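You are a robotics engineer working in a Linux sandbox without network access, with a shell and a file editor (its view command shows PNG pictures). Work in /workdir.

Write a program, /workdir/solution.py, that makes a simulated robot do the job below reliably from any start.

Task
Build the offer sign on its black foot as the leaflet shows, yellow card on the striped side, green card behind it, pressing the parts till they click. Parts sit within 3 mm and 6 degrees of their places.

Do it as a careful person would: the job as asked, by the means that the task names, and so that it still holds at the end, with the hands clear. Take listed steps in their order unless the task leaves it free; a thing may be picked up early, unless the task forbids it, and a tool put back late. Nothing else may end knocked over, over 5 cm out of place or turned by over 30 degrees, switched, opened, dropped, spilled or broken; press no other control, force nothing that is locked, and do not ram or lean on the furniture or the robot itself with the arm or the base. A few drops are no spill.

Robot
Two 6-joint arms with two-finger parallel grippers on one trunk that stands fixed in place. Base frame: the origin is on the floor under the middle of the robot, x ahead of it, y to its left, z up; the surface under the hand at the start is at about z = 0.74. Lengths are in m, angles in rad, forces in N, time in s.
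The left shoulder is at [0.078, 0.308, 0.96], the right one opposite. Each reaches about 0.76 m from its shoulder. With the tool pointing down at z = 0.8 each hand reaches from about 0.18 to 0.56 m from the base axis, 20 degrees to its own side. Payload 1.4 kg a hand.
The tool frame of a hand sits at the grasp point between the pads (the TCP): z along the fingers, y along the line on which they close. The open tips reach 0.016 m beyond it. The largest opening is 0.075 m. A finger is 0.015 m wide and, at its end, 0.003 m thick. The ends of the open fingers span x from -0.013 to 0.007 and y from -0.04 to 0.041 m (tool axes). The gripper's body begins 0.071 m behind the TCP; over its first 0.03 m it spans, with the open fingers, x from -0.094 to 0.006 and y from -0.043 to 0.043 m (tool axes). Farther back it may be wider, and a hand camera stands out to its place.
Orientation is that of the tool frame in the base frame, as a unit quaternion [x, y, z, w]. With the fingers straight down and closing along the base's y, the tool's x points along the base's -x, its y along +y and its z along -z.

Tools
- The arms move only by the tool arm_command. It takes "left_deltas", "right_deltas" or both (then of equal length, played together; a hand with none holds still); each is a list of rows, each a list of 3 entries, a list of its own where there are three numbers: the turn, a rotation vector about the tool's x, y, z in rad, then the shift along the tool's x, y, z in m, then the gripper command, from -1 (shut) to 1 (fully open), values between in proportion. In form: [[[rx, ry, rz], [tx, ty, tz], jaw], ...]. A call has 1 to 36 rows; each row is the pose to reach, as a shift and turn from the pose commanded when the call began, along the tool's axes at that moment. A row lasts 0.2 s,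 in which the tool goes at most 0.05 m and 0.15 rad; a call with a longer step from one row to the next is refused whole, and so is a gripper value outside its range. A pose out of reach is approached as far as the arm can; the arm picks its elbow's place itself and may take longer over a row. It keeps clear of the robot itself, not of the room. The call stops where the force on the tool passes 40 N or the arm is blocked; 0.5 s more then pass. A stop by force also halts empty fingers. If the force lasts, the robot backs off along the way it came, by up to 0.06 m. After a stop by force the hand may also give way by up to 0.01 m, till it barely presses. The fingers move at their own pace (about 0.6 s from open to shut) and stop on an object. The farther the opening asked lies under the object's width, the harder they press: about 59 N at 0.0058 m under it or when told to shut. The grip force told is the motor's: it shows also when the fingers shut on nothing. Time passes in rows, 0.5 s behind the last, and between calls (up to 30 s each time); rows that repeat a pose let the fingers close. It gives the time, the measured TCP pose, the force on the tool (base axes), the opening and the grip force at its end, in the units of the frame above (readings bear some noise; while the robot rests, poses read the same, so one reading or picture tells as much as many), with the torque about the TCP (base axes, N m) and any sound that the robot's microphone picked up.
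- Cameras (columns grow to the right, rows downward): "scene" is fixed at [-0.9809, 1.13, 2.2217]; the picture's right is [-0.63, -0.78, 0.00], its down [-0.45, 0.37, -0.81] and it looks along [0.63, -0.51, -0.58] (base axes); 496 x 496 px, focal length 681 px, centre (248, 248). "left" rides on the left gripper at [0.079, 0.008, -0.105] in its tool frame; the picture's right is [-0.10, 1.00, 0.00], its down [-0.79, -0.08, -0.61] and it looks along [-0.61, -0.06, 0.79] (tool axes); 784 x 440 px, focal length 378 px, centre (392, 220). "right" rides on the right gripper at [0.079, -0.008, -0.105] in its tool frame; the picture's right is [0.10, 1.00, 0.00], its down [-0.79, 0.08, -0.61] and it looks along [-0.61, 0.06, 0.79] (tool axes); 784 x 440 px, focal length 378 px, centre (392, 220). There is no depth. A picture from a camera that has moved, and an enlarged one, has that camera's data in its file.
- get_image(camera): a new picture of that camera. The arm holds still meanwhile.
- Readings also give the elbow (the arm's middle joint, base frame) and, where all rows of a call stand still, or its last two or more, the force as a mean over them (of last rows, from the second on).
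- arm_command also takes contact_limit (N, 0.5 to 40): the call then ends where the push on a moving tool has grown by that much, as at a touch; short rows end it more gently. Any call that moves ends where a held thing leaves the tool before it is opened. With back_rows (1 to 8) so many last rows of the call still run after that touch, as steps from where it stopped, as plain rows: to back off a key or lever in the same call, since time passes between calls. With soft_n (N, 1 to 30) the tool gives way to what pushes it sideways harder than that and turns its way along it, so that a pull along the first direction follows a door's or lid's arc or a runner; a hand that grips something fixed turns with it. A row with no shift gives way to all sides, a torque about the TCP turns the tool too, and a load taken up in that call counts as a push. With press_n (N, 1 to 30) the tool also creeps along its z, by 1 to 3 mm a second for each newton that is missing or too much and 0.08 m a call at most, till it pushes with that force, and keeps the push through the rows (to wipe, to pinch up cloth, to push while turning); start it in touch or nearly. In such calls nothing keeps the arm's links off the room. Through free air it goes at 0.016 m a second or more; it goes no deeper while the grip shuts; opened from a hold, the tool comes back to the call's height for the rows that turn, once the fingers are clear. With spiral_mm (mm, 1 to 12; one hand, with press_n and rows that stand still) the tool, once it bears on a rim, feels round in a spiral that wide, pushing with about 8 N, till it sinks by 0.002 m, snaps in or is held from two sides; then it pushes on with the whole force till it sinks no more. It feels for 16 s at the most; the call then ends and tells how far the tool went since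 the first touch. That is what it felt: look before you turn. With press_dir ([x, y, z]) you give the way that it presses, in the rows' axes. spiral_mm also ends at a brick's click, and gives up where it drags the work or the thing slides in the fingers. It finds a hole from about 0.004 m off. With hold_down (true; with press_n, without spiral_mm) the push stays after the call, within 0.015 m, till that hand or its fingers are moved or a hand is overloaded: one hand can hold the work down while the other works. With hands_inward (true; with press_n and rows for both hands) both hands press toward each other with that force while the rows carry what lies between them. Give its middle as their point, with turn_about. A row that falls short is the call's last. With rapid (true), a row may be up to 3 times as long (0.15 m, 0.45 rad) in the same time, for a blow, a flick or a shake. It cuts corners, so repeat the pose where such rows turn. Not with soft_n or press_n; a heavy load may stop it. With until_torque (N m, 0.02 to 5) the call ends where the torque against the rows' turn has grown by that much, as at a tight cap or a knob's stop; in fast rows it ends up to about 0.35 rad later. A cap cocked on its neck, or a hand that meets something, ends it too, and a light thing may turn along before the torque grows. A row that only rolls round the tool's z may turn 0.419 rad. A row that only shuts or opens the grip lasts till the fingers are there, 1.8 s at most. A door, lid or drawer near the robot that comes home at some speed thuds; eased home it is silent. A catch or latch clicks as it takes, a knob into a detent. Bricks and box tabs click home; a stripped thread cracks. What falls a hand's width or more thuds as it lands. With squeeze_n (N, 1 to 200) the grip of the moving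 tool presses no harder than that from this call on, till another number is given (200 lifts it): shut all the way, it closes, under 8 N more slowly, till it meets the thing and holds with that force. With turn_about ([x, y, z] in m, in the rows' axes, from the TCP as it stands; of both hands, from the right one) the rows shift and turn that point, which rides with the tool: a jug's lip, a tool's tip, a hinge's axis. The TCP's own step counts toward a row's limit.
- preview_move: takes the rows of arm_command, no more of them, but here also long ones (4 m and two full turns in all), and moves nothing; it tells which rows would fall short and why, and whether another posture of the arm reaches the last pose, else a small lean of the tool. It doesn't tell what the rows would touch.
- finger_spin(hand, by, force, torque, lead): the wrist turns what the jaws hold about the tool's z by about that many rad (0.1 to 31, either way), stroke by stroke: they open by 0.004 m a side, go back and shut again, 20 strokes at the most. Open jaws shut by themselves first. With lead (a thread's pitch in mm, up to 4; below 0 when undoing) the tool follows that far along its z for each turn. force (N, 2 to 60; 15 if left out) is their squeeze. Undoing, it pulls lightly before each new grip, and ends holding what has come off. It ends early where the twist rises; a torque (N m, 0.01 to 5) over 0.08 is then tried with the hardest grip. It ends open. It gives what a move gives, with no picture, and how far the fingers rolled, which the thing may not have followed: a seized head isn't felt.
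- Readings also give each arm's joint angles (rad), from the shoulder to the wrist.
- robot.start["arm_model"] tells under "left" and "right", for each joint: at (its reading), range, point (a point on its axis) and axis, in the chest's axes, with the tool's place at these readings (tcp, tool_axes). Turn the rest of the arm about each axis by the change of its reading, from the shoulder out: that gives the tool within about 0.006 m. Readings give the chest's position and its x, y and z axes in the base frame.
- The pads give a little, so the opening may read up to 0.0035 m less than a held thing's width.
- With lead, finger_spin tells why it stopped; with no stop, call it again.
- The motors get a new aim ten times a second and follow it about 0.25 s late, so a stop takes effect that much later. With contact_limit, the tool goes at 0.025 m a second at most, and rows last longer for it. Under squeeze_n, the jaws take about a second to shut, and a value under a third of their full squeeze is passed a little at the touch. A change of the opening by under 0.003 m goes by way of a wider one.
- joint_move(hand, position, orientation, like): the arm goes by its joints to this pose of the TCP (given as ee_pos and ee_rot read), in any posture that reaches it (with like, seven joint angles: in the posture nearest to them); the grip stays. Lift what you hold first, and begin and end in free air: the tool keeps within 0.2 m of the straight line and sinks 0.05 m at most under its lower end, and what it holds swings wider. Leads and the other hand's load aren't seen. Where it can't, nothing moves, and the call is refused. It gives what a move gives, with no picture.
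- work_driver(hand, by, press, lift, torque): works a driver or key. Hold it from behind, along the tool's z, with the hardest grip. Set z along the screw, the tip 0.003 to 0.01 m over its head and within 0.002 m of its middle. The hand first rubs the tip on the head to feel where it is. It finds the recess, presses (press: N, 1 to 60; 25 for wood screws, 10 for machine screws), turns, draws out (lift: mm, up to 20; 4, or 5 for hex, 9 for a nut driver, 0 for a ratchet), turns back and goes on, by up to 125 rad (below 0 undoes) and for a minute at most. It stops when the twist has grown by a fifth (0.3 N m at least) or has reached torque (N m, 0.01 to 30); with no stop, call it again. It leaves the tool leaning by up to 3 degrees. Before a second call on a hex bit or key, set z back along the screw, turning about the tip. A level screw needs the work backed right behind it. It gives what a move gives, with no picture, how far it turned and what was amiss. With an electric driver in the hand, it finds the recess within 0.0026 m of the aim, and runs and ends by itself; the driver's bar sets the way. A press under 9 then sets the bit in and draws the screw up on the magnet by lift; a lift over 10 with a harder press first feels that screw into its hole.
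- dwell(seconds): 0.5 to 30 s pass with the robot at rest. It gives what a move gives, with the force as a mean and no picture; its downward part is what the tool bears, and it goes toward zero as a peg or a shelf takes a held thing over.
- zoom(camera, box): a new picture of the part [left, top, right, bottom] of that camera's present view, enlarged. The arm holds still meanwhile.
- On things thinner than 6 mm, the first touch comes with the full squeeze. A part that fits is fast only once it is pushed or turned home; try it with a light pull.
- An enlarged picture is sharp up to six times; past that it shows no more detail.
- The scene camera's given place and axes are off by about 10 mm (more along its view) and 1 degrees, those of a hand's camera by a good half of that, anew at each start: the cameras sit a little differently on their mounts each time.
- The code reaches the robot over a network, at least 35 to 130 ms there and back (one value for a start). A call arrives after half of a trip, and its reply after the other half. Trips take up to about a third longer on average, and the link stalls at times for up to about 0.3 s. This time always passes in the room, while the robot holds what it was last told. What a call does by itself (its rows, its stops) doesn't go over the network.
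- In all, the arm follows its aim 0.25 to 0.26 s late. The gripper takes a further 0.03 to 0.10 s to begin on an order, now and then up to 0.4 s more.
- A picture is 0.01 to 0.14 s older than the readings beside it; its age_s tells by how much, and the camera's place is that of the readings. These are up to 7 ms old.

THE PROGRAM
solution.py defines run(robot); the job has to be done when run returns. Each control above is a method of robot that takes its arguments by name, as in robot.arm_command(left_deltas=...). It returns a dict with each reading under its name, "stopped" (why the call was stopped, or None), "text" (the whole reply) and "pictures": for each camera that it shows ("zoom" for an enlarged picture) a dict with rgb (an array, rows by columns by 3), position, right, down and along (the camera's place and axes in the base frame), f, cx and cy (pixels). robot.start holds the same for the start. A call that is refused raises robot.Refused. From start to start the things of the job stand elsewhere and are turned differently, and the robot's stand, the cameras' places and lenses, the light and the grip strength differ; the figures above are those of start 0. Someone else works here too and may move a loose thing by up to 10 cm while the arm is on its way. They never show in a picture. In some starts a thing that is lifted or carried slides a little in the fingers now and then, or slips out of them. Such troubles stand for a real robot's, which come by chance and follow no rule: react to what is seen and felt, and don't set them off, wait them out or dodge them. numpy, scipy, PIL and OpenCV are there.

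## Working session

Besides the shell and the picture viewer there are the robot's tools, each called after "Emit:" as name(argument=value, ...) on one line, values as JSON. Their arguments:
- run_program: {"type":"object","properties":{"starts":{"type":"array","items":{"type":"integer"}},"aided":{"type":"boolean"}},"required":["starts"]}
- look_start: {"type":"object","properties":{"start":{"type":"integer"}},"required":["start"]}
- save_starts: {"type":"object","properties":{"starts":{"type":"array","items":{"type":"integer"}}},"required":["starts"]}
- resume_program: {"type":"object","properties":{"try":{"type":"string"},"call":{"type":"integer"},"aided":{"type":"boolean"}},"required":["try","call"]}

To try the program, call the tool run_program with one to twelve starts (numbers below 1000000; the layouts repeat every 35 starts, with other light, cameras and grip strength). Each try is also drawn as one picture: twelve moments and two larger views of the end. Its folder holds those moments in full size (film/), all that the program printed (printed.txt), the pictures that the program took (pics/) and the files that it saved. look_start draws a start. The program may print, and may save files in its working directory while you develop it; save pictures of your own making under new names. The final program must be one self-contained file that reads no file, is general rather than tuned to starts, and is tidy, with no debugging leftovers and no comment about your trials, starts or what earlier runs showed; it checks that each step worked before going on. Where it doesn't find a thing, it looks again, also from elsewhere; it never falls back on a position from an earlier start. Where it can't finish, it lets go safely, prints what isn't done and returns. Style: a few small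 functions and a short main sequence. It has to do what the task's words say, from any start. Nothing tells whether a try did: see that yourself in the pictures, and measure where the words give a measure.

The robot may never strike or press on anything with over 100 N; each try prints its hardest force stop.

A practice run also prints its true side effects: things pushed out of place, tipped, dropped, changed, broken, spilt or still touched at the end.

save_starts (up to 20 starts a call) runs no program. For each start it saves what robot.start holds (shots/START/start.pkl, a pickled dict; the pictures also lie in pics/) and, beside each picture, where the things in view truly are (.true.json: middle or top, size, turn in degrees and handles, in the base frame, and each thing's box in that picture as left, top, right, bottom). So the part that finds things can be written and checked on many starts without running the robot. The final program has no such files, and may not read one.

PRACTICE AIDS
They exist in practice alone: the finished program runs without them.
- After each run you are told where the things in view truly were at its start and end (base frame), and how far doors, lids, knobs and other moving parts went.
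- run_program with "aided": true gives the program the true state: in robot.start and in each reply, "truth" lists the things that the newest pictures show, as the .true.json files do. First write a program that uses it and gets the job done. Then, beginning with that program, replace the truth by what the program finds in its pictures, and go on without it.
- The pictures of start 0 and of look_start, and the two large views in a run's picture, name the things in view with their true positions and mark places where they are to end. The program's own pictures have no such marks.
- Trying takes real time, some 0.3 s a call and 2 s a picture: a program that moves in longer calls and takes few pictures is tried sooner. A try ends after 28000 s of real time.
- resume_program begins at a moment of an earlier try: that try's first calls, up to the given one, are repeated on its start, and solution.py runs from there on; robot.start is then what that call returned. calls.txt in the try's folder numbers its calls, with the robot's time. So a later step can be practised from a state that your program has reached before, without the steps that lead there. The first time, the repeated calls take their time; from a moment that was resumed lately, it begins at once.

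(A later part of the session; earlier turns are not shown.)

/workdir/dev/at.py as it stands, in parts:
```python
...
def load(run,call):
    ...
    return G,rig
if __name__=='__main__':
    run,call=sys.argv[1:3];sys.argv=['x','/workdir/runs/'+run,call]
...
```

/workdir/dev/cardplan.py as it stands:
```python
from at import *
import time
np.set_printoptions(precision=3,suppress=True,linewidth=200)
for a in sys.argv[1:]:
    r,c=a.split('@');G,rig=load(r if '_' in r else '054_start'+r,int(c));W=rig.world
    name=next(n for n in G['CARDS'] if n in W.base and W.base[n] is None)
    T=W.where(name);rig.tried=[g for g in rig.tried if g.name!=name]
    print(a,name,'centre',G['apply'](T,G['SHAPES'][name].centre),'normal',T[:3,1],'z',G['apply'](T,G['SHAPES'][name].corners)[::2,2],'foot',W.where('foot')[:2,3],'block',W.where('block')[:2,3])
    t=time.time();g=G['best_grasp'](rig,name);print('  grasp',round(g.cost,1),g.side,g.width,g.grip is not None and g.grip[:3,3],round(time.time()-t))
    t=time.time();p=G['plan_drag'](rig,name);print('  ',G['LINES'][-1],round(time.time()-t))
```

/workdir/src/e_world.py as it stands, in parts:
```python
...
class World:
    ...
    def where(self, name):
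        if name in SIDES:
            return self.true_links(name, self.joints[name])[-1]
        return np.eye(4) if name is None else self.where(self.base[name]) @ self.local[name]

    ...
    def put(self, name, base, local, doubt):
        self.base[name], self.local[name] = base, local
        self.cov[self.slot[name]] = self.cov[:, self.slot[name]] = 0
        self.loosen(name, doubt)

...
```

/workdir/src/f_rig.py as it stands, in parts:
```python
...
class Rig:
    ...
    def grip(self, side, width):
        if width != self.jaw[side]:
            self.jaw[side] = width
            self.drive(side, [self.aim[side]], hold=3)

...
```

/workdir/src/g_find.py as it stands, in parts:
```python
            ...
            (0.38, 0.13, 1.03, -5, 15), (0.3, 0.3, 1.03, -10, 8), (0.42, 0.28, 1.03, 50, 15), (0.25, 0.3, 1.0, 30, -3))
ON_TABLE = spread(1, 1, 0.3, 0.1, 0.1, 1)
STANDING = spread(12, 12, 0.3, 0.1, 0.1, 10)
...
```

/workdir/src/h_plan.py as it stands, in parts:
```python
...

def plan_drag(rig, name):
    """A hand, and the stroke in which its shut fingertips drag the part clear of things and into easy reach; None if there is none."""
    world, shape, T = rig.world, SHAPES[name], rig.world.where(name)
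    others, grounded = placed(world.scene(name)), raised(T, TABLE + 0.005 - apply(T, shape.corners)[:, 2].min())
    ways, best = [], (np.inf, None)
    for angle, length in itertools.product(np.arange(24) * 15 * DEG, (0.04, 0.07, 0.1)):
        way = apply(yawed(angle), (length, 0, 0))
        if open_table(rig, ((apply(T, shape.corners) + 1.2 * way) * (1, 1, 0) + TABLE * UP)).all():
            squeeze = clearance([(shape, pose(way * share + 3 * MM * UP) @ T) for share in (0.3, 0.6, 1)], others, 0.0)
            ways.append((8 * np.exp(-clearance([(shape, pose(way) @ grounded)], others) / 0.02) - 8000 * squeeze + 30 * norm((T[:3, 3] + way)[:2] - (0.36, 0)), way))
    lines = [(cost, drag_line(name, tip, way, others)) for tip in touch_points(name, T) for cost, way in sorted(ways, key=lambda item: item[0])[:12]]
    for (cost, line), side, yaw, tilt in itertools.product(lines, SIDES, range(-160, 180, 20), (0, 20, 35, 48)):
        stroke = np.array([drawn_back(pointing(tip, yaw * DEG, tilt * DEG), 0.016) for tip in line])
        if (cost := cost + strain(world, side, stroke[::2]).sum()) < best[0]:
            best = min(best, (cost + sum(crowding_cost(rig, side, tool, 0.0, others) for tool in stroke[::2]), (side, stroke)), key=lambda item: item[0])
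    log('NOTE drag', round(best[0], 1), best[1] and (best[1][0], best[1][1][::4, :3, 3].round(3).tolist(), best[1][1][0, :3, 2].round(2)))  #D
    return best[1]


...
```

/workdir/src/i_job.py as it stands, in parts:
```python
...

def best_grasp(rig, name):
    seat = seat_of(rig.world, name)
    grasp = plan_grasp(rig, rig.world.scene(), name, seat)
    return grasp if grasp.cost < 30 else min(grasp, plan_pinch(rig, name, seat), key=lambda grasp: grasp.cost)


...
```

```bash
cd /workdir; cat dev/lg.sh; ls runs/056_start222; for s in 222 223 227 229; do echo == $s; W=220 sh dev/lg.sh 056_start$s 0 9999 'TROUBLE|NOTE|DROP|STEP (green|yellow)'; done
```

```text
# lg.sh run from to [pattern]
awk -F'[][]' -v a=$2 -v b=$3 '$2>=a && $2<=b' runs/$1/log.txt | grep -E "${4:-.}" | cut -c1-${W:-200}
calls.pkl
calls.txt
film
film.png
log.txt
pics
printed.txt
solution.py
== 222
[127] STEP green card 3.8 right [0.    0.    0.078] 40
[142] NOTE drop green card [0.431 0.054 0.916]
[144] TROUBLE green card dropped
[158] NOTE drag 8.1 ('right', [[0.466, 0.05, 0.823], [0.395, -0.021, 0.823]], array([ 0.74,  0.  , -0.67]))
[178] TROUBLE green card no way to take hold of the green card
[188] NOTE drag 7.9 ('right', [[0.466, 0.05, 0.823], [0.395, -0.021, 0.823]], array([ 0.74,  0.  , -0.67]))
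[207] TROUBLE green card no way to take hold of the green card
[217] NOTE drag 8.2 ('right', [[0.466, 0.05, 0.823], [0.395, -0.021, 0.823]], array([ 0.74,  0.  , -0.67]))
[236] TROUBLE green card no way to take hold of the green card
[246] NOTE drag 7.9 ('right', [[0.465, 0.05, 0.823], [0.395, -0.02, 0.823]], array([ 0.74,  0.  , -0.67]))
[265] TROUBLE green card no way to take hold of the green card
[275] NOTE drag 7.8 ('right', [[0.466, 0.051, 0.823], [0.395, -0.02, 0.823]], array([ 0.74,  0.  , -0.67]))
[294] TROUBLE green card no way to take hold of the green card
[304] NOTE drag 8.1 ('left', [[0.466, 0.046, 0.823], [0.398, 0.028, 0.823]], array([ 0.74,  0.  , -0.67]))
[325] TROUBLE green card no way to take hold of the green card
== 223
[164] STEP green card 2.2 right [0.    0.    0.078] 15
[178] NOTE drop green card [ 0.399 -0.07   0.956]
[180] TROUBLE green card dropped
[192] NOTE drag 18.7 ('right', [[0.363, -0.135, 0.772], [0.391, -0.163, 0.772]], array([ 0.,  0., -1.]))
[212] TROUBLE green card no way to take hold of the green card
[221] NOTE drag 18.8 ('right', [[0.365, -0.138, 0.772], [0.393, -0.166, 0.772]], array([ 0.,  0., -1.]))
[240] TROUBLE green card no way to take hold of the green card
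[249] NOTE drag 27.0 ('right', [[0.369, -0.141, 0.772], [0.404, -0.161, 0.772]], array([ 0.,  0., -1.]))
[269] TROUBLE green card no way to take hold of the green card
[277] NOTE drag 28.3 ('right', [[0.373, -0.144, 0.771], [0.412, -0.154, 0.771]], array([ 0.,  0., -1.]))
[297] TROUBLE green card no way to take hold of the green card
[305] NOTE drag inf None
[305] TROUBLE green card no way to take hold of the green card
[316] NOTE drag 24.6 ('right', [[0.372, -0.142, 0.772], [0.41, -0.152, 0.772]], array([ 0.,  0., -1.]))
[336] TROUBLE green card no way to take hold of the green card
== 227
[158] STEP green card 1.4 left [0.    0.    0.078] 25
[173] NOTE drop green card [0.436 0.05  0.872]
[175] TROUBLE green card dropped
[190] STEP green card 10.8 left [0.    0.    0.078] 40
[231] STEP yellow card 4.3 left [0.    0.    0.078] 45
[249] NOTE drop yellow card [0.381 0.005 0.978]
[251] TROUBLE yellow card dropped
[264] NOTE drag inf None
[264] STEP yellow card 42.1 left [-0.02   0.     0.078] 30
[265] TROUBLE yellow card no free way for the left arm
[276] NOTE drag inf None
[276] STEP yellow card 43.5 left [-0.02   0.     0.078] 30
[277] TROUBLE yellow card no free way for the left arm
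[288] STEP yellow card 12.8 right [-0.008  0.     0.006] -100
[292] TROUBLE yellow card the right arm was stopped: out of reach
[304] NOTE drag inf None
[304] TROUBLE yellow card no way to take hold of the yellow card
[314] NOTE drag inf None
[314] STEP yellow card 42.1 left [0.02  0.    0.078] 30
[315] TROUBLE yellow card no free way for the left arm
[326] STEP yellow card 12.1 right [0.008 0.    0.006] -100
[330] TROUBLE yellow card the right arm was stopped: out of reach
== 229
[147] STEP green card 1.6 right [0.    0.    0.078] 30
[166] NOTE drop green card [0.398 0.082 0.872]
[168] TROUBLE green card dropped
[180] NOTE drag 7.1 ('left', [[0.424, 0.081, 0.782], [0.328, 0.055, 0.758]], array([-0., -0., -1.]))
[198] STEP green card 15.9 left [-0.038 -0.014  0.036] 0
[217] TROUBLE green card the left arm is up against something
[228] NOTE drag 4.6 ('left', [[0.402, 0.07, 0.79], [0.352, 0.02, 0.758]], array([ 0., -0., -1.]))
[247] STEP green card 14.0 left [ 0.034 -0.01   0.036] 20
[255] TROUBLE green card the left arm is up against something
[267] NOTE drag 6.6 ('left', [[0.389, 0.052, 0.783], [0.354, -0.009, 0.758]], array([-0., -0., -1.]))
[286] STEP green card 16.9 left [ 0.018 -0.01   0.036] -20
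[293] TROUBLE green card the left arm is up against something
[305] NOTE drag 4.8 ('left', [[0.388, 0.029, 0.787], [0.353, 0.009, 0.758]], array([-0., -0., -1.]))
[324] STEP green card 12.6 left [-0.038  0.009  0.036] -180
[332] TROUBLE green card the left arm is up against something
[344] NOTE drag 4.5 ('left', [[0.385, 0.027, 0.786], [0.35, 0.007, 0.758]], array([ 0., -0., -1.]))
[363] STEP green card 17.2 left [-0.032  0.016  0.036] -160
[378] NOTE meeting 5.4 [ 0.394 -0.094  0.914]
[380] STEP green card 1.3 right [0.02  0.    0.078] 35
[421] STEP yellow card 4.4 right [0.    0.    0.078] 40
[436] NOTE drop yellow card [0.432 0.007 0.916]
[438] TROUBLE yellow card dropped
[450] NOTE drag inf None
[450] TROUBLE yellow card no way to take hold of the yellow card
[460] NOTE drag inf None
[460] TROUBLE yellow card no way to take hold of the yellow card
[470] NOTE drag inf None
[470] TROUBLE yellow card no way to take hold of the yellow card
[480] NOTE drag inf None
[480] TROUBLE yellow card no way to take hold of the yellow card
[490] NOTE drag inf None
[490] TROUBLE yellow card no way to take hold of the yellow card
[500] NOTE drag inf None
[500] TROUBLE yellow card no way to take hold of the yellow card
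```

```bash
cd /workdir; PYTHONPATH=dev:$PYTHONPATH timeout 500 python3 dev/cardplan.py 056_start229@450
```

```text
Traceback (most recent call last):
  File "/workdir/dev/cardplan.py", line 6, in <module>
    name=next(n for n in G['CARDS'] if n in W.base and W.base[n] is None)
StopIteration
```

```bash
cd /workdir; cat > dev/cardplan.py <<'E'
from at import *
import time
np.set_printoptions(precision=3,suppress=True,linewidth=200)
def case(a):
    r,c=a.split('@');G,rig=load(r if '_' in r else '054_start'+r,int(c));W=rig.world
    for root in ('foot','block'):
        if root not in W.base:W.put(root,None,rig.last_seen[root],G['ON_TABLE'])
    for n in G['CARDS']:
        if n not in W.base:W.put(n,None,rig.last_seen[n],G['ON_TABLE'])
    name=next(n for n in G['CARDS'] if n in W.base and W.base[n] is None)
    rig.tried=[g for g in rig.tried if g.name!=name];rig.strokes=[]
    return G,rig,name
if __name__=='__main__':
  for a in sys.argv[1:]:
    G,rig,name=case(a);W=rig.world;T=W.where(name)
    print(a,name,'centre',G['apply'](T,G['SHAPES'][name].centre),'normal',T[:3,1],'z',G['apply'](T,G['SHAPES'][name].corners)[::2,2],'foot',W.where('foot')[:2,3],'block',W.where('block')[:2,3])
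    t=time.time();g=G['best_grasp'](rig,name);print('  grasp',round(g.cost,1),g.side,g.width,g.grip is not None and g.grip[:3,3],round(time.time()-t))
    t=time.time();p=G['plan_drag'](rig,name);print('  ',G['LINES'][-1],round(time.time()-t))
E
PYTHONPATH=dev:$PYTHONPATH timeout 500 python3 dev/cardplan.py 056_start229@450; cat dev/pics.py; ls runs/056_start229/pics | tail -12
```

```text
056_start229@450 yellow card centre [ 0.504 -0.037  0.741] normal [ 0.001 -0.005  1.   ] z [0.74  0.742 0.739 0.742] foot [ 0.501 -0.151] block [0.468 0.1  ]
  grasp inf None None False 0
   [0] NOTE drag inf None 7
"""pics.py run call...: the pictures taken at these calls"""
from PIL import Image
import glob,sys,pickle,os
run=sys.argv[1]
start,calls=pickle.load(open(f'/workdir/runs/{run}/calls.pkl','rb'))
files=iter([f for f in sorted(glob.glob(f'/workdir/runs/{run}/pics/*.png'),key=lambda f:int(os.path.basename(f).split('_')[0])) if not os.path.basename(f).startswith('000')])
at={k+1:[next(files) for _ in r['pictures']] for k,(n,a,r) in enumerate(calls)}
f=[]
for a in sys.argv[2:]:
    lo,*hi=map(int,a.split('-'))
    for c in range(lo,(hi or [lo])[0]+1): f+=[(c,x) for x in at[c]]
from PIL import ImageDraw
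im=Image.new('RGB',(1568,440*((len(f)+1)//2)))
for k,(c,x) in enumerate(f):
    p=Image.open(x).rotate(180);ImageDraw.Draw(p).text((4,4),f'{c} {os.path.basename(x)}',fill=(255,255,0));im.paste(p,(784*(k%2),440*(k//2)))
im.save('/workdir/dev/v.png');print([c for c,_ in f])
543_right.json
543_right.png
544_zoom.json
544_zoom.png
545_zoom.json
545_zoom.png
547_left.json
547_left.png
548_zoom.json
548_zoom.png
549_zoom.json
549_zoom.png
```

```bash
cd /workdir; python3 dev/pics.py 056_start229 440-448; W=200 sh dev/lg.sh 056_start229 436 451
```

```text
[442, 443, 444, 446, 447, 448]
[436] NOTE drop yellow card [0.432 0.007 0.916]
[437] TEXT None ['heard: thud']
[438] TROUBLE yellow card dropped
[439]   path right 0.0005 1 True
[442]     fit r f378 star q0.65 sh1.00 n64 su0 e1.60
[442]     fit r f378 block q0.69 sh0.91 n117 su9 e1.60
[442]     fit r f378 rail q0.75 sh0.91 n100 su3 e1.60
[442]     hue foot 0.75 0.86 0.51
[442]     hue foot 0.75 0.86 0.53
[442]     hue foot 0.74 0.84 0.5
[442]     hue foot 0.6 0.68 0.39
[442]     hue foot 0.74 0.84 0.51
[442]   patch foot 24 [ 0.477 -0.099  0.74 ] (np.float64(0.75), 0.86)
[442]     hue foot 0.38 0.78 0.0
[442]     hue foot 0.46 0.92 0.04
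[442]     hue foot 0.47 0.86 0.02
[442]     hue foot 0.36 0.66 0.0
[442]     hue foot 0.37 0.88 0.0
[442]   patch foot 24 [ 0.486 -0.009  0.74 ] None
[442]     hue foot 0.75 0.87 0.51
[442]     hue foot 0.7 1.0 0.43
[442]     hue foot 0.7 0.86 0.43
[442]     hue foot 0.74 0.89 0.5
[442]     hue foot 0.75 0.84 0.49
[442]   patch foot 125 [ 0.411 -0.242  0.739] (np.float64(0.75), 0.87)
[443]     hue foot 0.77 0.87 0.5
[443]     hue foot 0.77 0.87 0.49
[443]     hue foot 0.69 0.96 0.42
[443]     hue foot 0.69 1.0 0.43
[443]     hue foot 0.69 1.0 0.43
[443]   close foot 45 (np.float64(0.77), 0.87)
[443]     fit r f1259 foot q0.77 sh0.87 n427 su0 e1.60
[443]     hue yellow card 0.65 1.0 0.49
[443]     hue yellow card 0.65 1.0 0.49
[443]     hue yellow card 0.66 1.0 0.49
[443]     hue yellow card 0.64 1.0 0.49
[443]     hue yellow card 0.49 0.95 0.43
[443]     hue yellow card 0.65 1.0 0.49
[443]     hue yellow card 0.43 1.0 0.32
[443]     hue yellow card 0.56 1.0 0.44
[443]     hue yellow card 0.49 1.0 0.32
[443]     hue yellow card 0.52 1.0 0.36
[443]     hue yellow card 0.51 1.0 0.79
[443]     hue yellow card 0.46 1.0 0.52
[443]   patch yellow card 30 [ 0.48  -0.009  0.743] (np.float64(0.65), 1.0)
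[443]   patch yellow card 1 [ 0.498 -0.149  0.856] None
[443]     hue yellow card 0.48 0.61 0.0
[443]   patch yellow card 1 [0.455 0.099 0.747] None
[444]     hue yellow card 0.64 1.0 0.5
[444]     hue yellow card 0.64 1.0 0.5
[444]     hue yellow card 0.65 1.0 0.5
[444]     hue yellow card 0.64 1.0 0.5
[444]     hue yellow card 0.64 1.0 0.5
[444]     hue yellow card 0.64 1.0 0.5
[444]     hue yellow card 0.64 1.0 0.5
[444]     hue yellow card 0.65 1.0 0.5
[444]     hue yellow card 0.52 1.0 0.38
[444]     hue yellow card 0.36 1.0 0.41
[444]     hue yellow card 0.41 1.0 0.56
[444]     hue yellow card 0.42 1.0 0.56
[444]   close yellow card 30 (np.float64(0.64), 1.0)
[444]     fit r f1600 yellow card q0.65 sh1.00 n346 su0 e1.60
[444]   path left 0.0005 1 True
[446]     fit l f378 arrow q0.70 sh0.82 n40 su0 e1.60
[446]     fit l f378 star q0.74 sh1.00 n73 su0 e1.60
[446]     fit l f378 block q0.70 sh1.00 n138 su16 e1.60
[446]     fit l f378 rail q0.65 sh1.00 n92 su0 e1.60
[448]     fit l f2026 yellow card q0.61 sh0.82 n378 su6 e1.60
[448]     fit r f1839 yellow card q0.64 sh1.00 n397 su2 e1.60
[448]   path left 0.0005 1 True
[449]   path right 0.0005 1 True
[450] NOTE drag inf None
[450] TROUBLE yellow card no way to take hold of the yellow card
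[450]   path right 0.0005 1 True
```

View /workdir/dev/v.png

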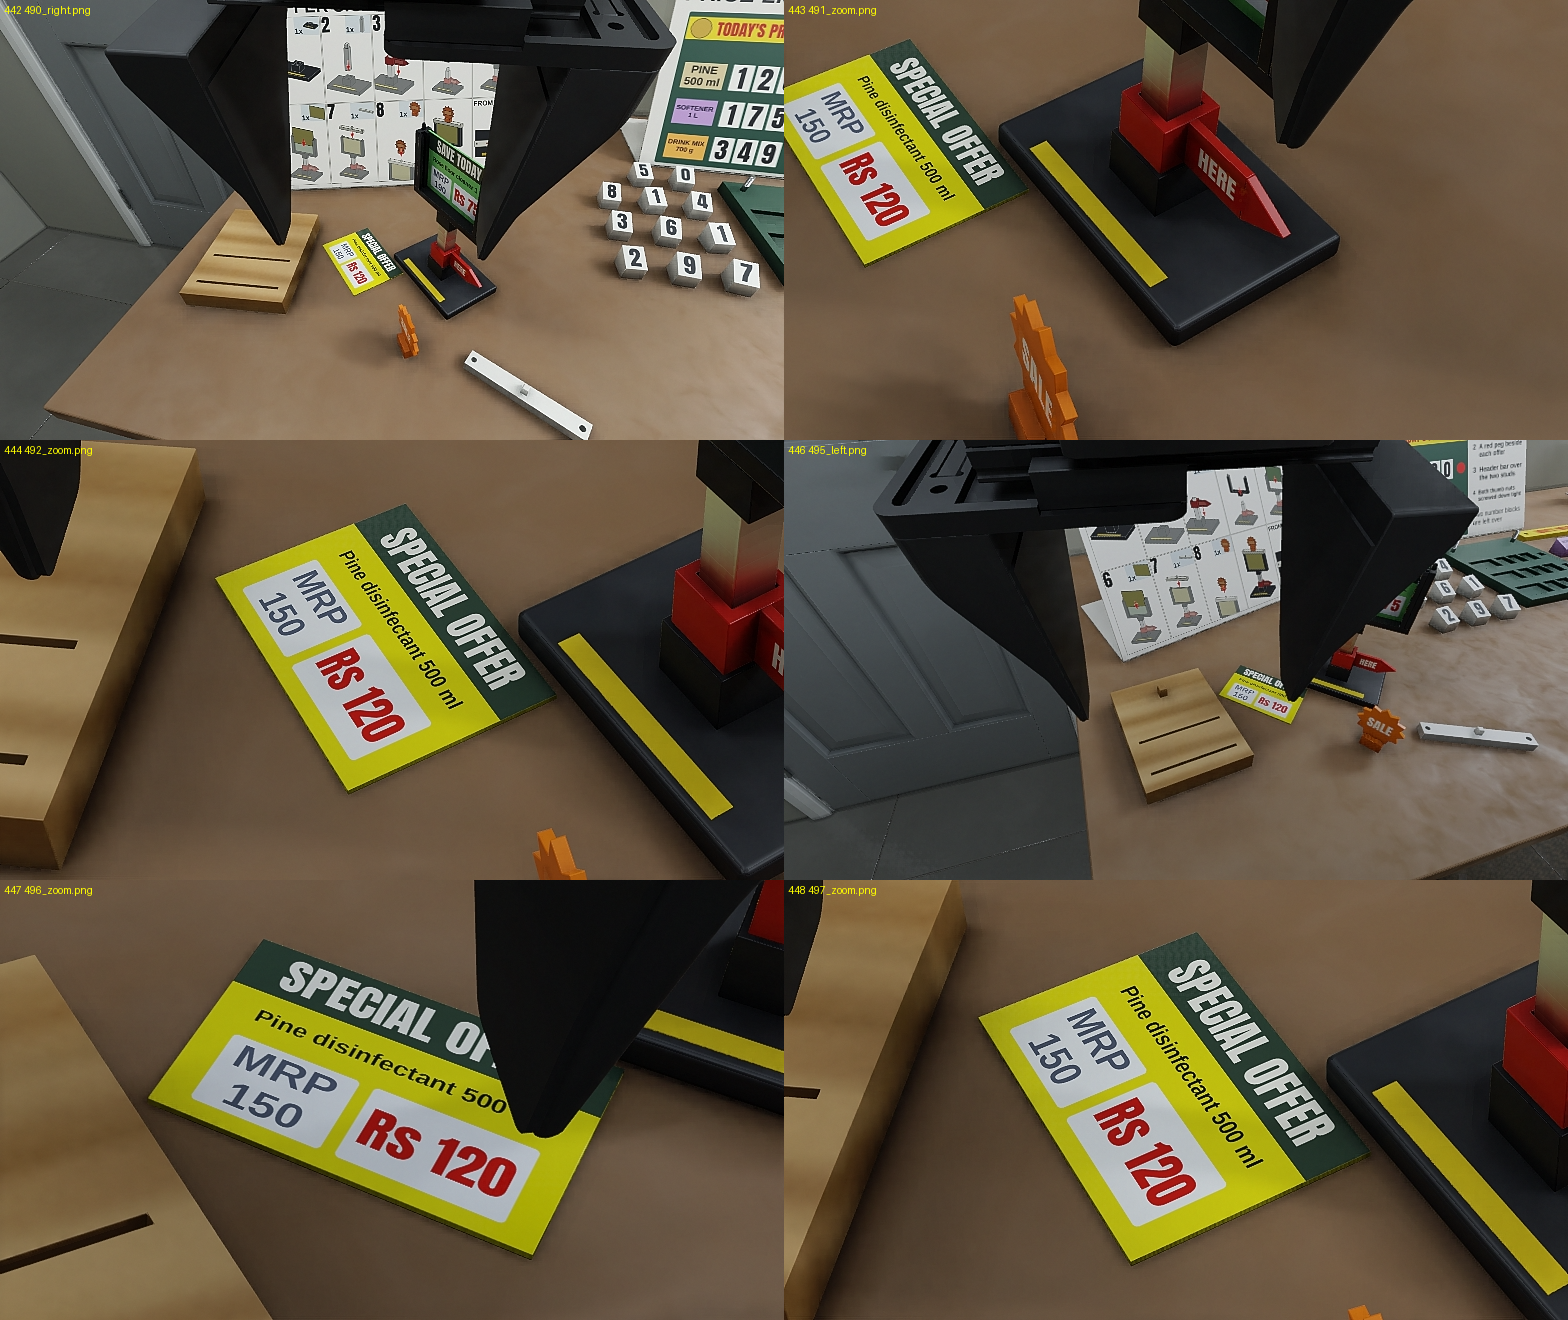

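```bash
cd /workdir; python3 dev/pics.py 056_start222 148-157; cp dev/v.png dev/v1.png;  python3 dev/pics.py 056_start223 184-191; cat src/b_shape.py | head -80
```

```text
[148, 149, 150, 151, 152, 154, 155, 156]
[184, 185, 186, 188, 189, 190]
# ---------------------------------------------------------------- solid models

def ring(z, half_x, half_y, x=0.0, y=0.0):
    return [(x - half_x, y - half_y, z), (x + half_x, y - half_y, z), (x + half_x, y + half_y, z), (x - half_x, y + half_y, z)]


def circle(z, radius, x=0.0, count=12):
    return [(x + radius * np.cos(a), radius * np.sin(a), z) for a in np.arange(count) * 2 * np.pi / count]


def block(z0, z1, *outline):
    return [ring(z0, *outline), ring(z1, *outline)]


def loop(points):
    return points + points[:1]


def plate(outline, half):
    """An upright flat piece with this (x, z) outline."""
    return [[(x, y, z) for x, z in outline] for y in (-half, half)]


class Shape:
    """Convex solids, each a stack of rings in mm, with points along their edges and along flat marks.

    tint: the colours in which it outdoes its surroundings; bevels: each solid's edge radius;
    smooth: solids that show only their rims; inner: solids that are seen against the shape itself.
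    """

    def __init__(self, solids, marks=(), tint=(0, 0, 0), bevels=(), smooth=(), inner=(), light=(0, 0, 1), step=0.5, trusted=None):
        solids = [np.array(s, float) * MM for s in solids]
        self.tint, self.light, self.step = np.array(tint, float), np.array(light, float), step * MM
        planes, edges = [], []
        for k, rings in enumerate(solids):
            faces, lines = self.faces_and_edges(rings)
            planes.append(faces)
            edges += [line + (bevels[k] * MM if k < len(bevels) else 0.0, k in smooth, k in inner, False) for line in lines]
        for mark in marks:
            mark = np.array(mark, float) * MM
            normal = unit(np.cross(mark[1] - mark[0], mark[2] - mark[1]) * 1e6)
            edges += [(a, b, normal, normal, 0.0, False, False, True) for a, b in zip(mark, mark[1:])]
        self.planes = np.vstack(planes)
        self.starts = np.cumsum([0] + [len(p) for p in planes[:-1]])
        self.corners = np.vstack([s.reshape(-1, 3) for s in solids])
        self.centre = (self.corners.min(0) + self.corners.max(0)) / 2
        self.core = solids[0].mean((0, 1))
        self.radius = norm(self.corners - self.centre).max()
        self.sample(edges, trusted)

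    @staticmethod
    def faces_and_edges(rings):
        middle, count = rings.mean((0, 1)), rings.shape[1]

        def face(corners):
            centre = corners.mean(0)
            normal = unit(np.cross(corners - centre, np.roll(corners, -1, 0) - centre).sum(0) * 1e6)
            normal = normal * np.sign(normal @ (centre - middle))
            return np.r_[normal, normal @ centre]
        walls = [[face(np.array([a[i - 1], a[i], b[i], b[i - 1]])) for i in range(count)] for a, b in zip(rings, rings[1:])]
        layers = [[face(rings[0])] * count] + walls + [[face(rings[-1])] * count]
        lines = [(r[i - 1], r[i], layers[k][i][:3], layers[k + 1][i][:3]) for k, r in enumerate(rings) for i in range(count)]
        lines += [(rings[k, i - 1], rings[k + 1, i - 1], wall[i - 1][:3], wall[i][:3]) for k, wall in enumerate(walls) for i in range(count)]
        box = np.c_[np.r_[np.eye(3), -np.eye(3)], np.r_[rings.max((0, 1)), -rings.min((0, 1))]]
        return np.unique(np.vstack([layers[0][0], layers[-1][0], *sum(walls, []), box]).round(8) + 0.0, axis=0), lines

    def sample(self, edges, trusted):
        """Points along the edges that show, for fitting, and sparser dots along all of them, for clearance."""
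        a, b, *traits = (np.array(column) for column in zip(*edges))
        counts = np.maximum(1, (norm(b - a) / self.step).astype(int))
        edge = np.repeat(np.arange(len(edges)), counts)
        points = a[edge] + (b - a)[edge] * np.concatenate([(np.arange(n) + 0.5) / n for n in counts])[:, None]
        along, n1, n2, bevel, smooth, inner, mark = (v[edge] for v in [unit(b - a)] + traits)
        keep = self.distance(points) > -0.05 * MM
        for own, other in ((n1, n2), (n2, n1)):
            beyond = points + 0.4 * MM * unit(other - own * np.sum(own * other, 1, keepdims=True))
            keep &= mark | (self.distance(beyond - 0.1 * MM * own) >= 0) | (self.distance(beyond + 0.1 * MM * own) <= 0)
        self.dots = np.vstack([np.unique(self.corners, axis=0), points[keep & ~mark][::12]])
        if trusted:
            keep &= trusted(points / MM, along)
```

View /workdir/dev/v1.png

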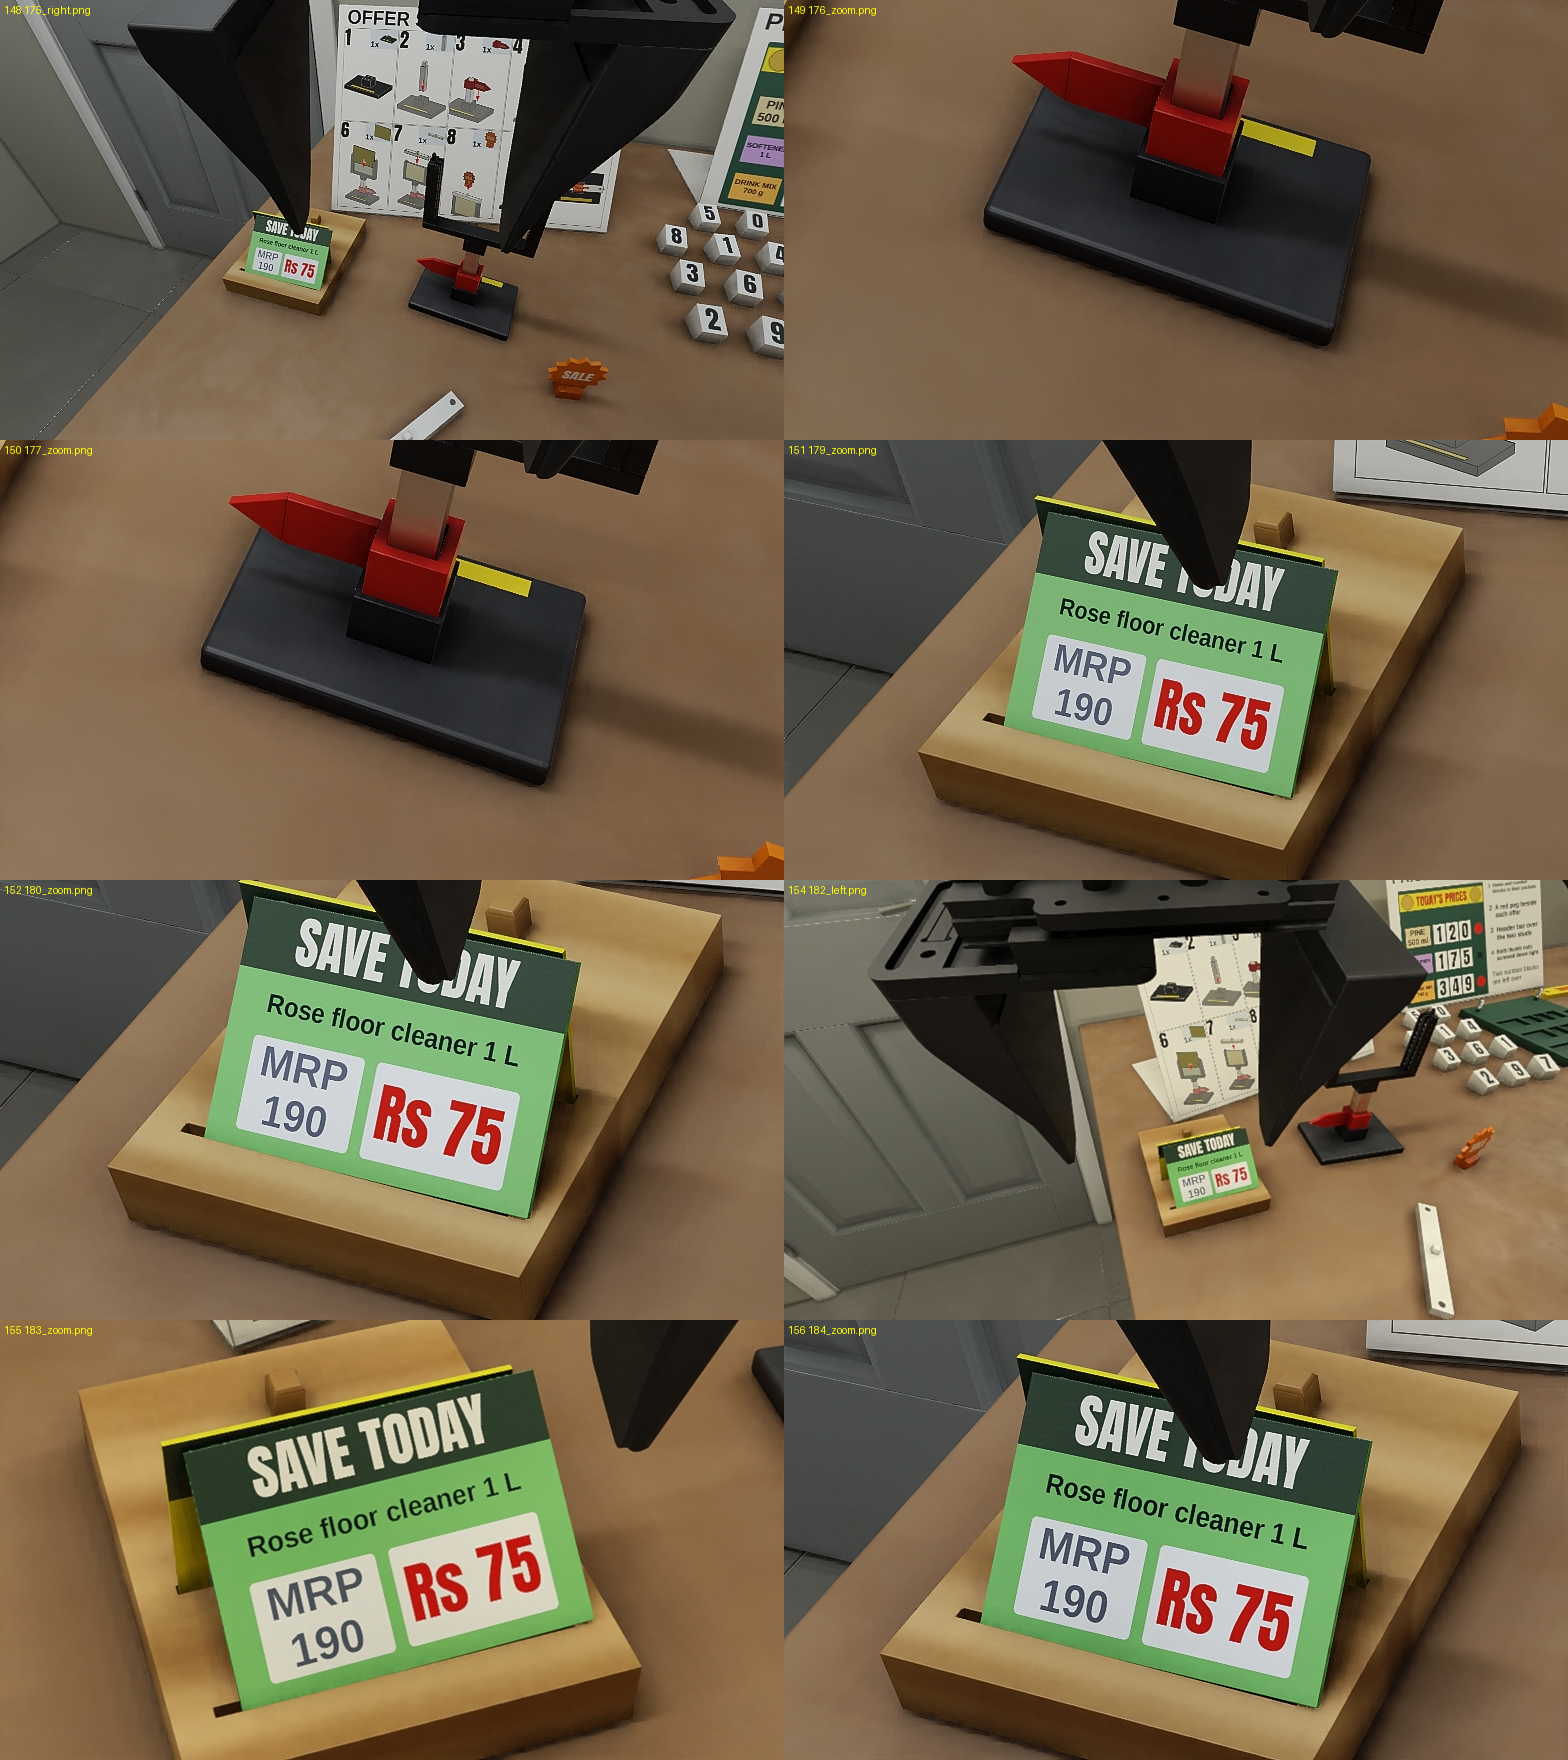

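View /workdir/dev/v.png

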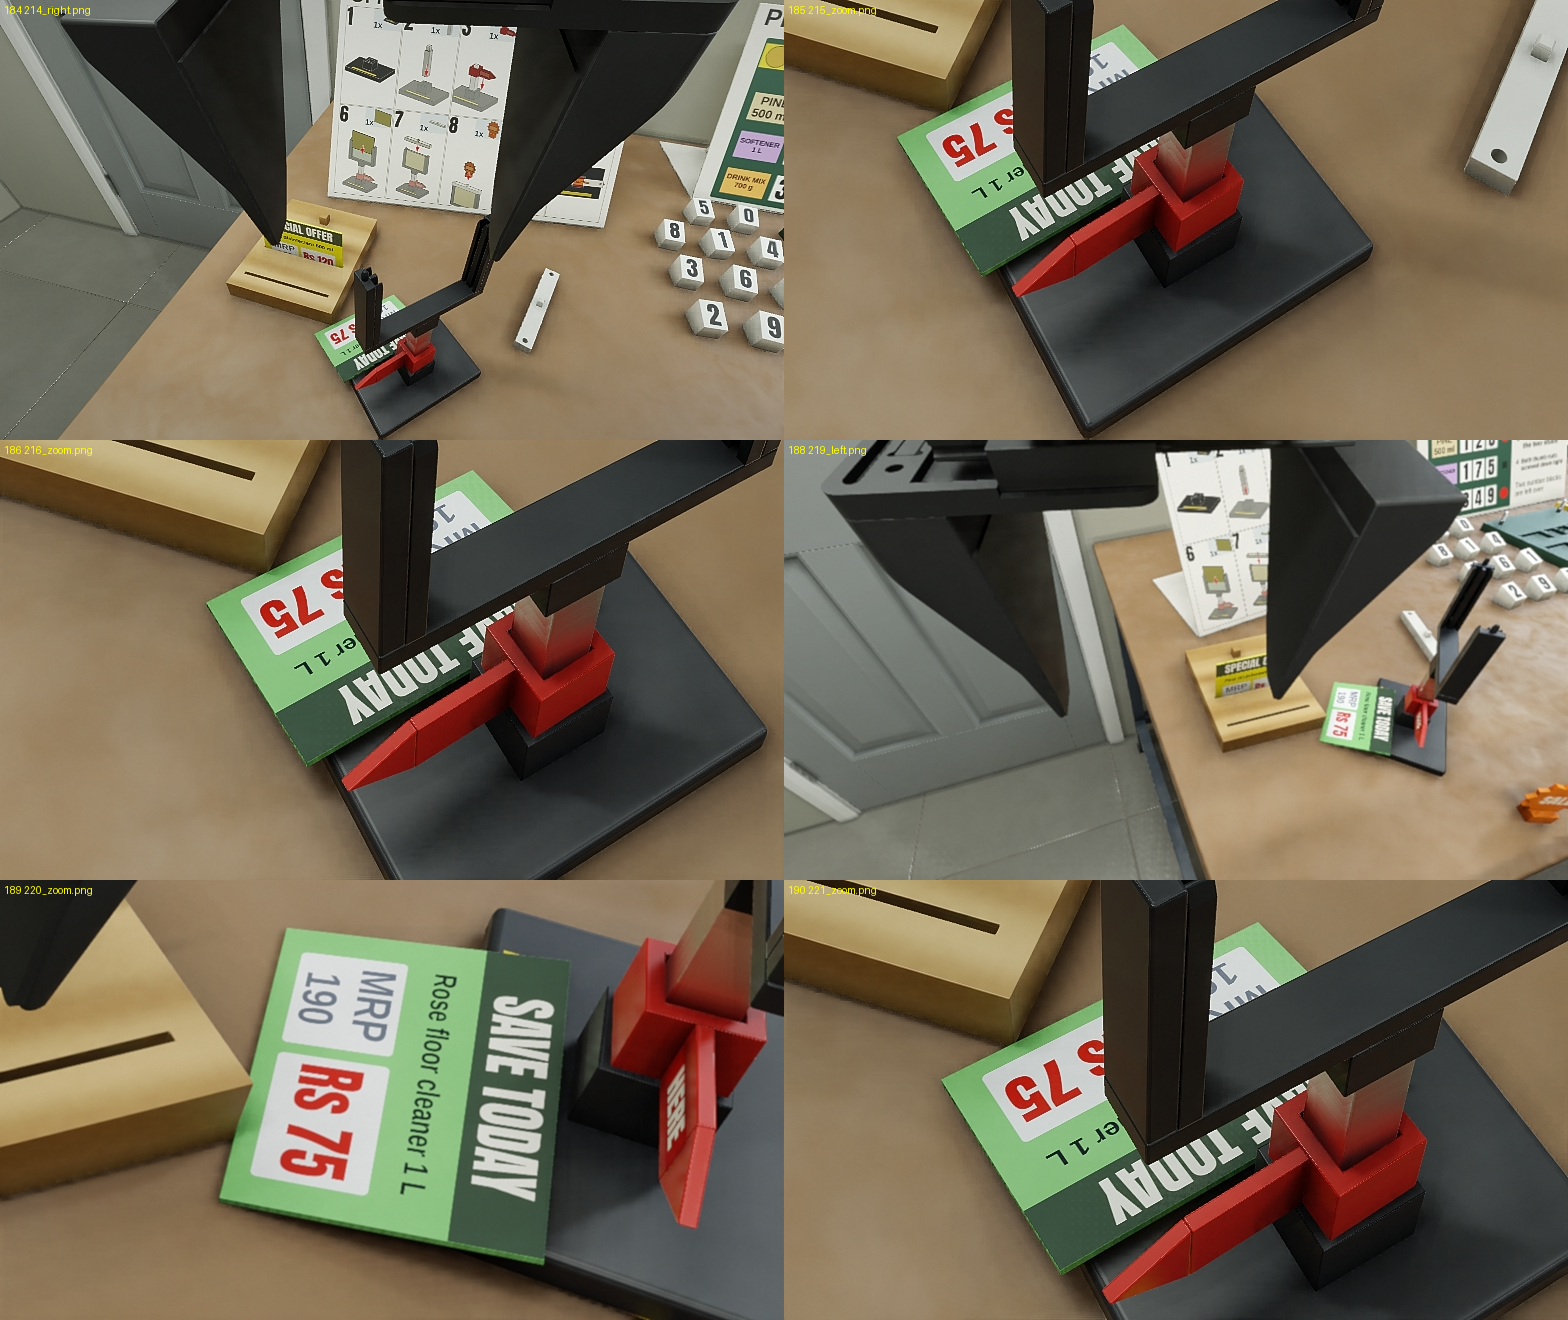

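```bash
cd /workdir; cat dev/card.sh; ls dev/*.py dev/*.sh; cat dev/exp6.py; cat dev/replay.py; cat dev/tail.py; cat dev/build.py
```

```text
# card.sh seed repeat name
python3 dev/build.py; (echo "SEED, REPEAT, WHICH = $1, $2, ['$3']"; cat dev/exp7.py) >> solution.py
dev/aimgap.py
dev/armrect.py
dev/armview.py
dev/at.py
dev/b2.py
dev/base.py
dev/build.py
dev/bundle.py
dev/card.sh
dev/cardplan.py
dev/cat.py
dev/dims.py
dev/drop.sh
dev/ed.py
dev/exp1.py
dev/exp2.py
dev/exp3.py
dev/exp4.py
dev/exp5.py
dev/exp6.py
dev/exp7.py
dev/fall.py
dev/falltest.py
dev/fing.py
dev/flip.py
dev/flip2.py
dev/fric.py
dev/ft2.py
dev/hue_off.py
dev/kerr.py
dev/kerr2.py
dev/kin.py
dev/label.py
dev/last.py
dev/layouts.py
dev/lg.sh
dev/lib.py
dev/mk.sh
dev/mkfall.py
dev/models.py
dev/mont.py
dev/pic.py
dev/pics.py
dev/pinchtest.py
dev/plantest.py
dev/pt.sh
dev/rect.py
dev/replay.py
dev/resid.py
dev/show.py
dev/spot_off.py
dev/stat.py
dev/state.py
dev/stiff.py
dev/sum.py
dev/t1.py
dev/t10.py
dev/t11.py
dev/t2.py
dev/t3.py
dev/t4.py
dev/t5.py
dev/t6.py
dev/t7.py
dev/t8.py
dev/t9.py
dev/tail.py
dev/tintcmp.py

plain_bring, DROPPED = bring, set()
def bring(rig, name):
    world, side = rig.world, rig.world.carrier(name)
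    rnd = np.random.default_rng([int(abs(rig.robot.start['left_ee_pos'][0]) * 1e4), STEPS.index(name), SEED])
    if name not in DROPPED and name in WHICH and rnd.random() < CHANCE:
        DROPPED.add(name)
        path = [world.joints[side]] + find_path(rig, side, world.joints_for(side, over_seat(world, name, PARTS[name].clear + 0.014)))
        fine = np.vstack([np.linspace(a, b, int(abs(a - b).max() / 0.05) + 2) for a, b in zip(path, path[1:])])
        rig.drive(side, list(fine[1:2 + int(rnd.uniform(0.05, 0.8) * len(fine))]), 0.03)
        log('NOTE drop', name, world.where(name)[:3, 3])
        rig.grip(side, min(OPEN, world.width[side] + 0.035)); rig.grip(side, 0.0)
        raise Trouble('dropped')
    plain_bring(rig, name)
"""replay.py run [call ...]: replays a run's replies through its own solution.py (or NEW=1: the current one) and draws the fits at these calls"""
import sys,os,pickle,glob,numpy as np,cv2
from PIL import Image
run_dir=sys.argv[1];G={'KEEP':1,'__name__':'x'}
exec(compile(open('/workdir/solution.py' if os.environ.get('NEW') else run_dir+'/solution.py').read(),'solution.py','exec'),G)
start,calls=pickle.load(open(run_dir+'/calls.pkl','rb'));want=[int(a) for a in sys.argv[2:]]
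files=iter([f for f in sorted(glob.glob(run_dir+'/pics/*.png'),key=lambda f:int(os.path.basename(f).split('_')[0])) if not os.path.basename(f).startswith('000')])
class End(BaseException):pass
class R:
    Refused=KeyError
    def __init__(s):s.start=start;s.k=0
    def __getattr__(s,name):
        def call(**k):
            if s.k>=len(calls) or (want and s.k>=max(want)):raise End
            n,a,r=calls[s.k];s.k+=1
            if (n=='arm_command')!=(name=='arm_command'):print('diverged at',s.k,n,name);raise End
            r=dict(r);r['pictures']={c:dict(p,rgb=np.array(Image.open(next(files)).convert('RGB'))) for c,p in r['pictures'].items()}
            if n!=name: r['pictures']={'zoom' if name=='zoom' else k['camera']:list(r['pictures'].values())[0]}
            return r
        return call
class Keep(G['Rig']):
    def __init__(s,r):G['RIG']=s;super().__init__(r)
G['Rig']=Keep
try:G['run'](R())
except End:pass
open('/tmp/replay.txt','w').write('\n'.join(G['LINES'])+'\n')
I=[]
for c in want:
    S=[s for s in G['SHOWN'] if s[0]==c]
    if not S:continue
    im=(255*(S[0][1].rgb/255)**.7).astype(np.uint8).copy()
    for _,_,n,px,q in S:
        for p in px:cv2.circle(im,tuple(np.round(p*16).astype(int)),10,(0,255,255) if q>.52 else (255,0,255),-1,cv2.LINE_AA,4)
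    im=np.ascontiguousarray(im[::-1,::-1]);cv2.putText(im,f'{c} '+' '.join(f'{s[2][:5]} {s[4]:.2f}' for s in S),(4,14),0,.45,(255,255,0));I.append(im)
if I:
    I+=[I[0]*0]*(len(I)%2);Image.fromarray(np.vstack([np.hstack(I[k:k+2]) for k in range(0,len(I),2)])).save('/workdir/dev/v.png')


# ---- development only
import pickle, time, traceback
np.set_printoptions(precision=3, suppress=True, linewidth=200)
CALLS, LINES, LAST, SHOWN = [], [], {}, []
def log(*a):
    LINES.append(f'[{len(CALLS)}] ' + ' '.join(str(x) for x in a))
def show(rig, picture, name, fit):
    log('    fit', picture.side[0], f'f{picture.f:.0f}', name, fit and f'q{fit.quality:.2f} sh{fit.share:.2f} n{fit.outline.count} su{fit.surprise:.0f} e{rig.world.joints[picture.side][2]:.2f}')
    if 'KEEP' in globals() and fit: SHOWN.append((len(CALLS), picture, name, fit.outline.pixels, fit.quality))
class Tap:
    def __init__(s, robot):
        s.r, s.start, s.Refused = robot, robot.start, robot.Refused
    def __getattr__(s, name):
        def call(**k):
            r = getattr(s.r, name)(**k)
            LAST.update(r)
            CALLS.append((name, k, {a: ({c: {x: y for x, y in p.items() if x != 'rgb'} for c, p in b.items()} if a == 'pictures' else b) for a, b in r.items()}))
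            extra = [l for l in r['text'].split('\n') if not l.startswith(('time_s', 'left_', 'right_', 'chest', 'left joints', 'right joints'))]
            if name == 'arm_command' and (extra or r['stopped']): log('TEXT', r['stopped'], extra)
            return r
        return call
real_run = run
def run(robot):
    t0 = time.process_time()
    try:
        real_run(Tap(robot))
    except Exception:
        log(traceback.format_exc()); print('CRASH', traceback.format_exc()[-300:])
    log('cpu', round(time.process_time() - t0))
    if 'KEEP' not in globals():
        open('log.txt', 'w').write('\n'.join(LINES) + '\n')
        pickle.dump((robot.start, CALLS), open('calls.pkl', 'wb'))
import glob,sys
s=''.join(open(f).read() for f in sorted(glob.glob('/workdir/src/[a-y]_*.py')))
if 'final' in sys.argv: s=''.join(l for l in s.splitlines(True) if not l.rstrip().endswith('#D'))
else: s+=open('/workdir/dev/tail.py').read()
open('/workdir/solution.py','w').write(s);compile(s,'s','exec');print(s.count('\n'),'lines')
```

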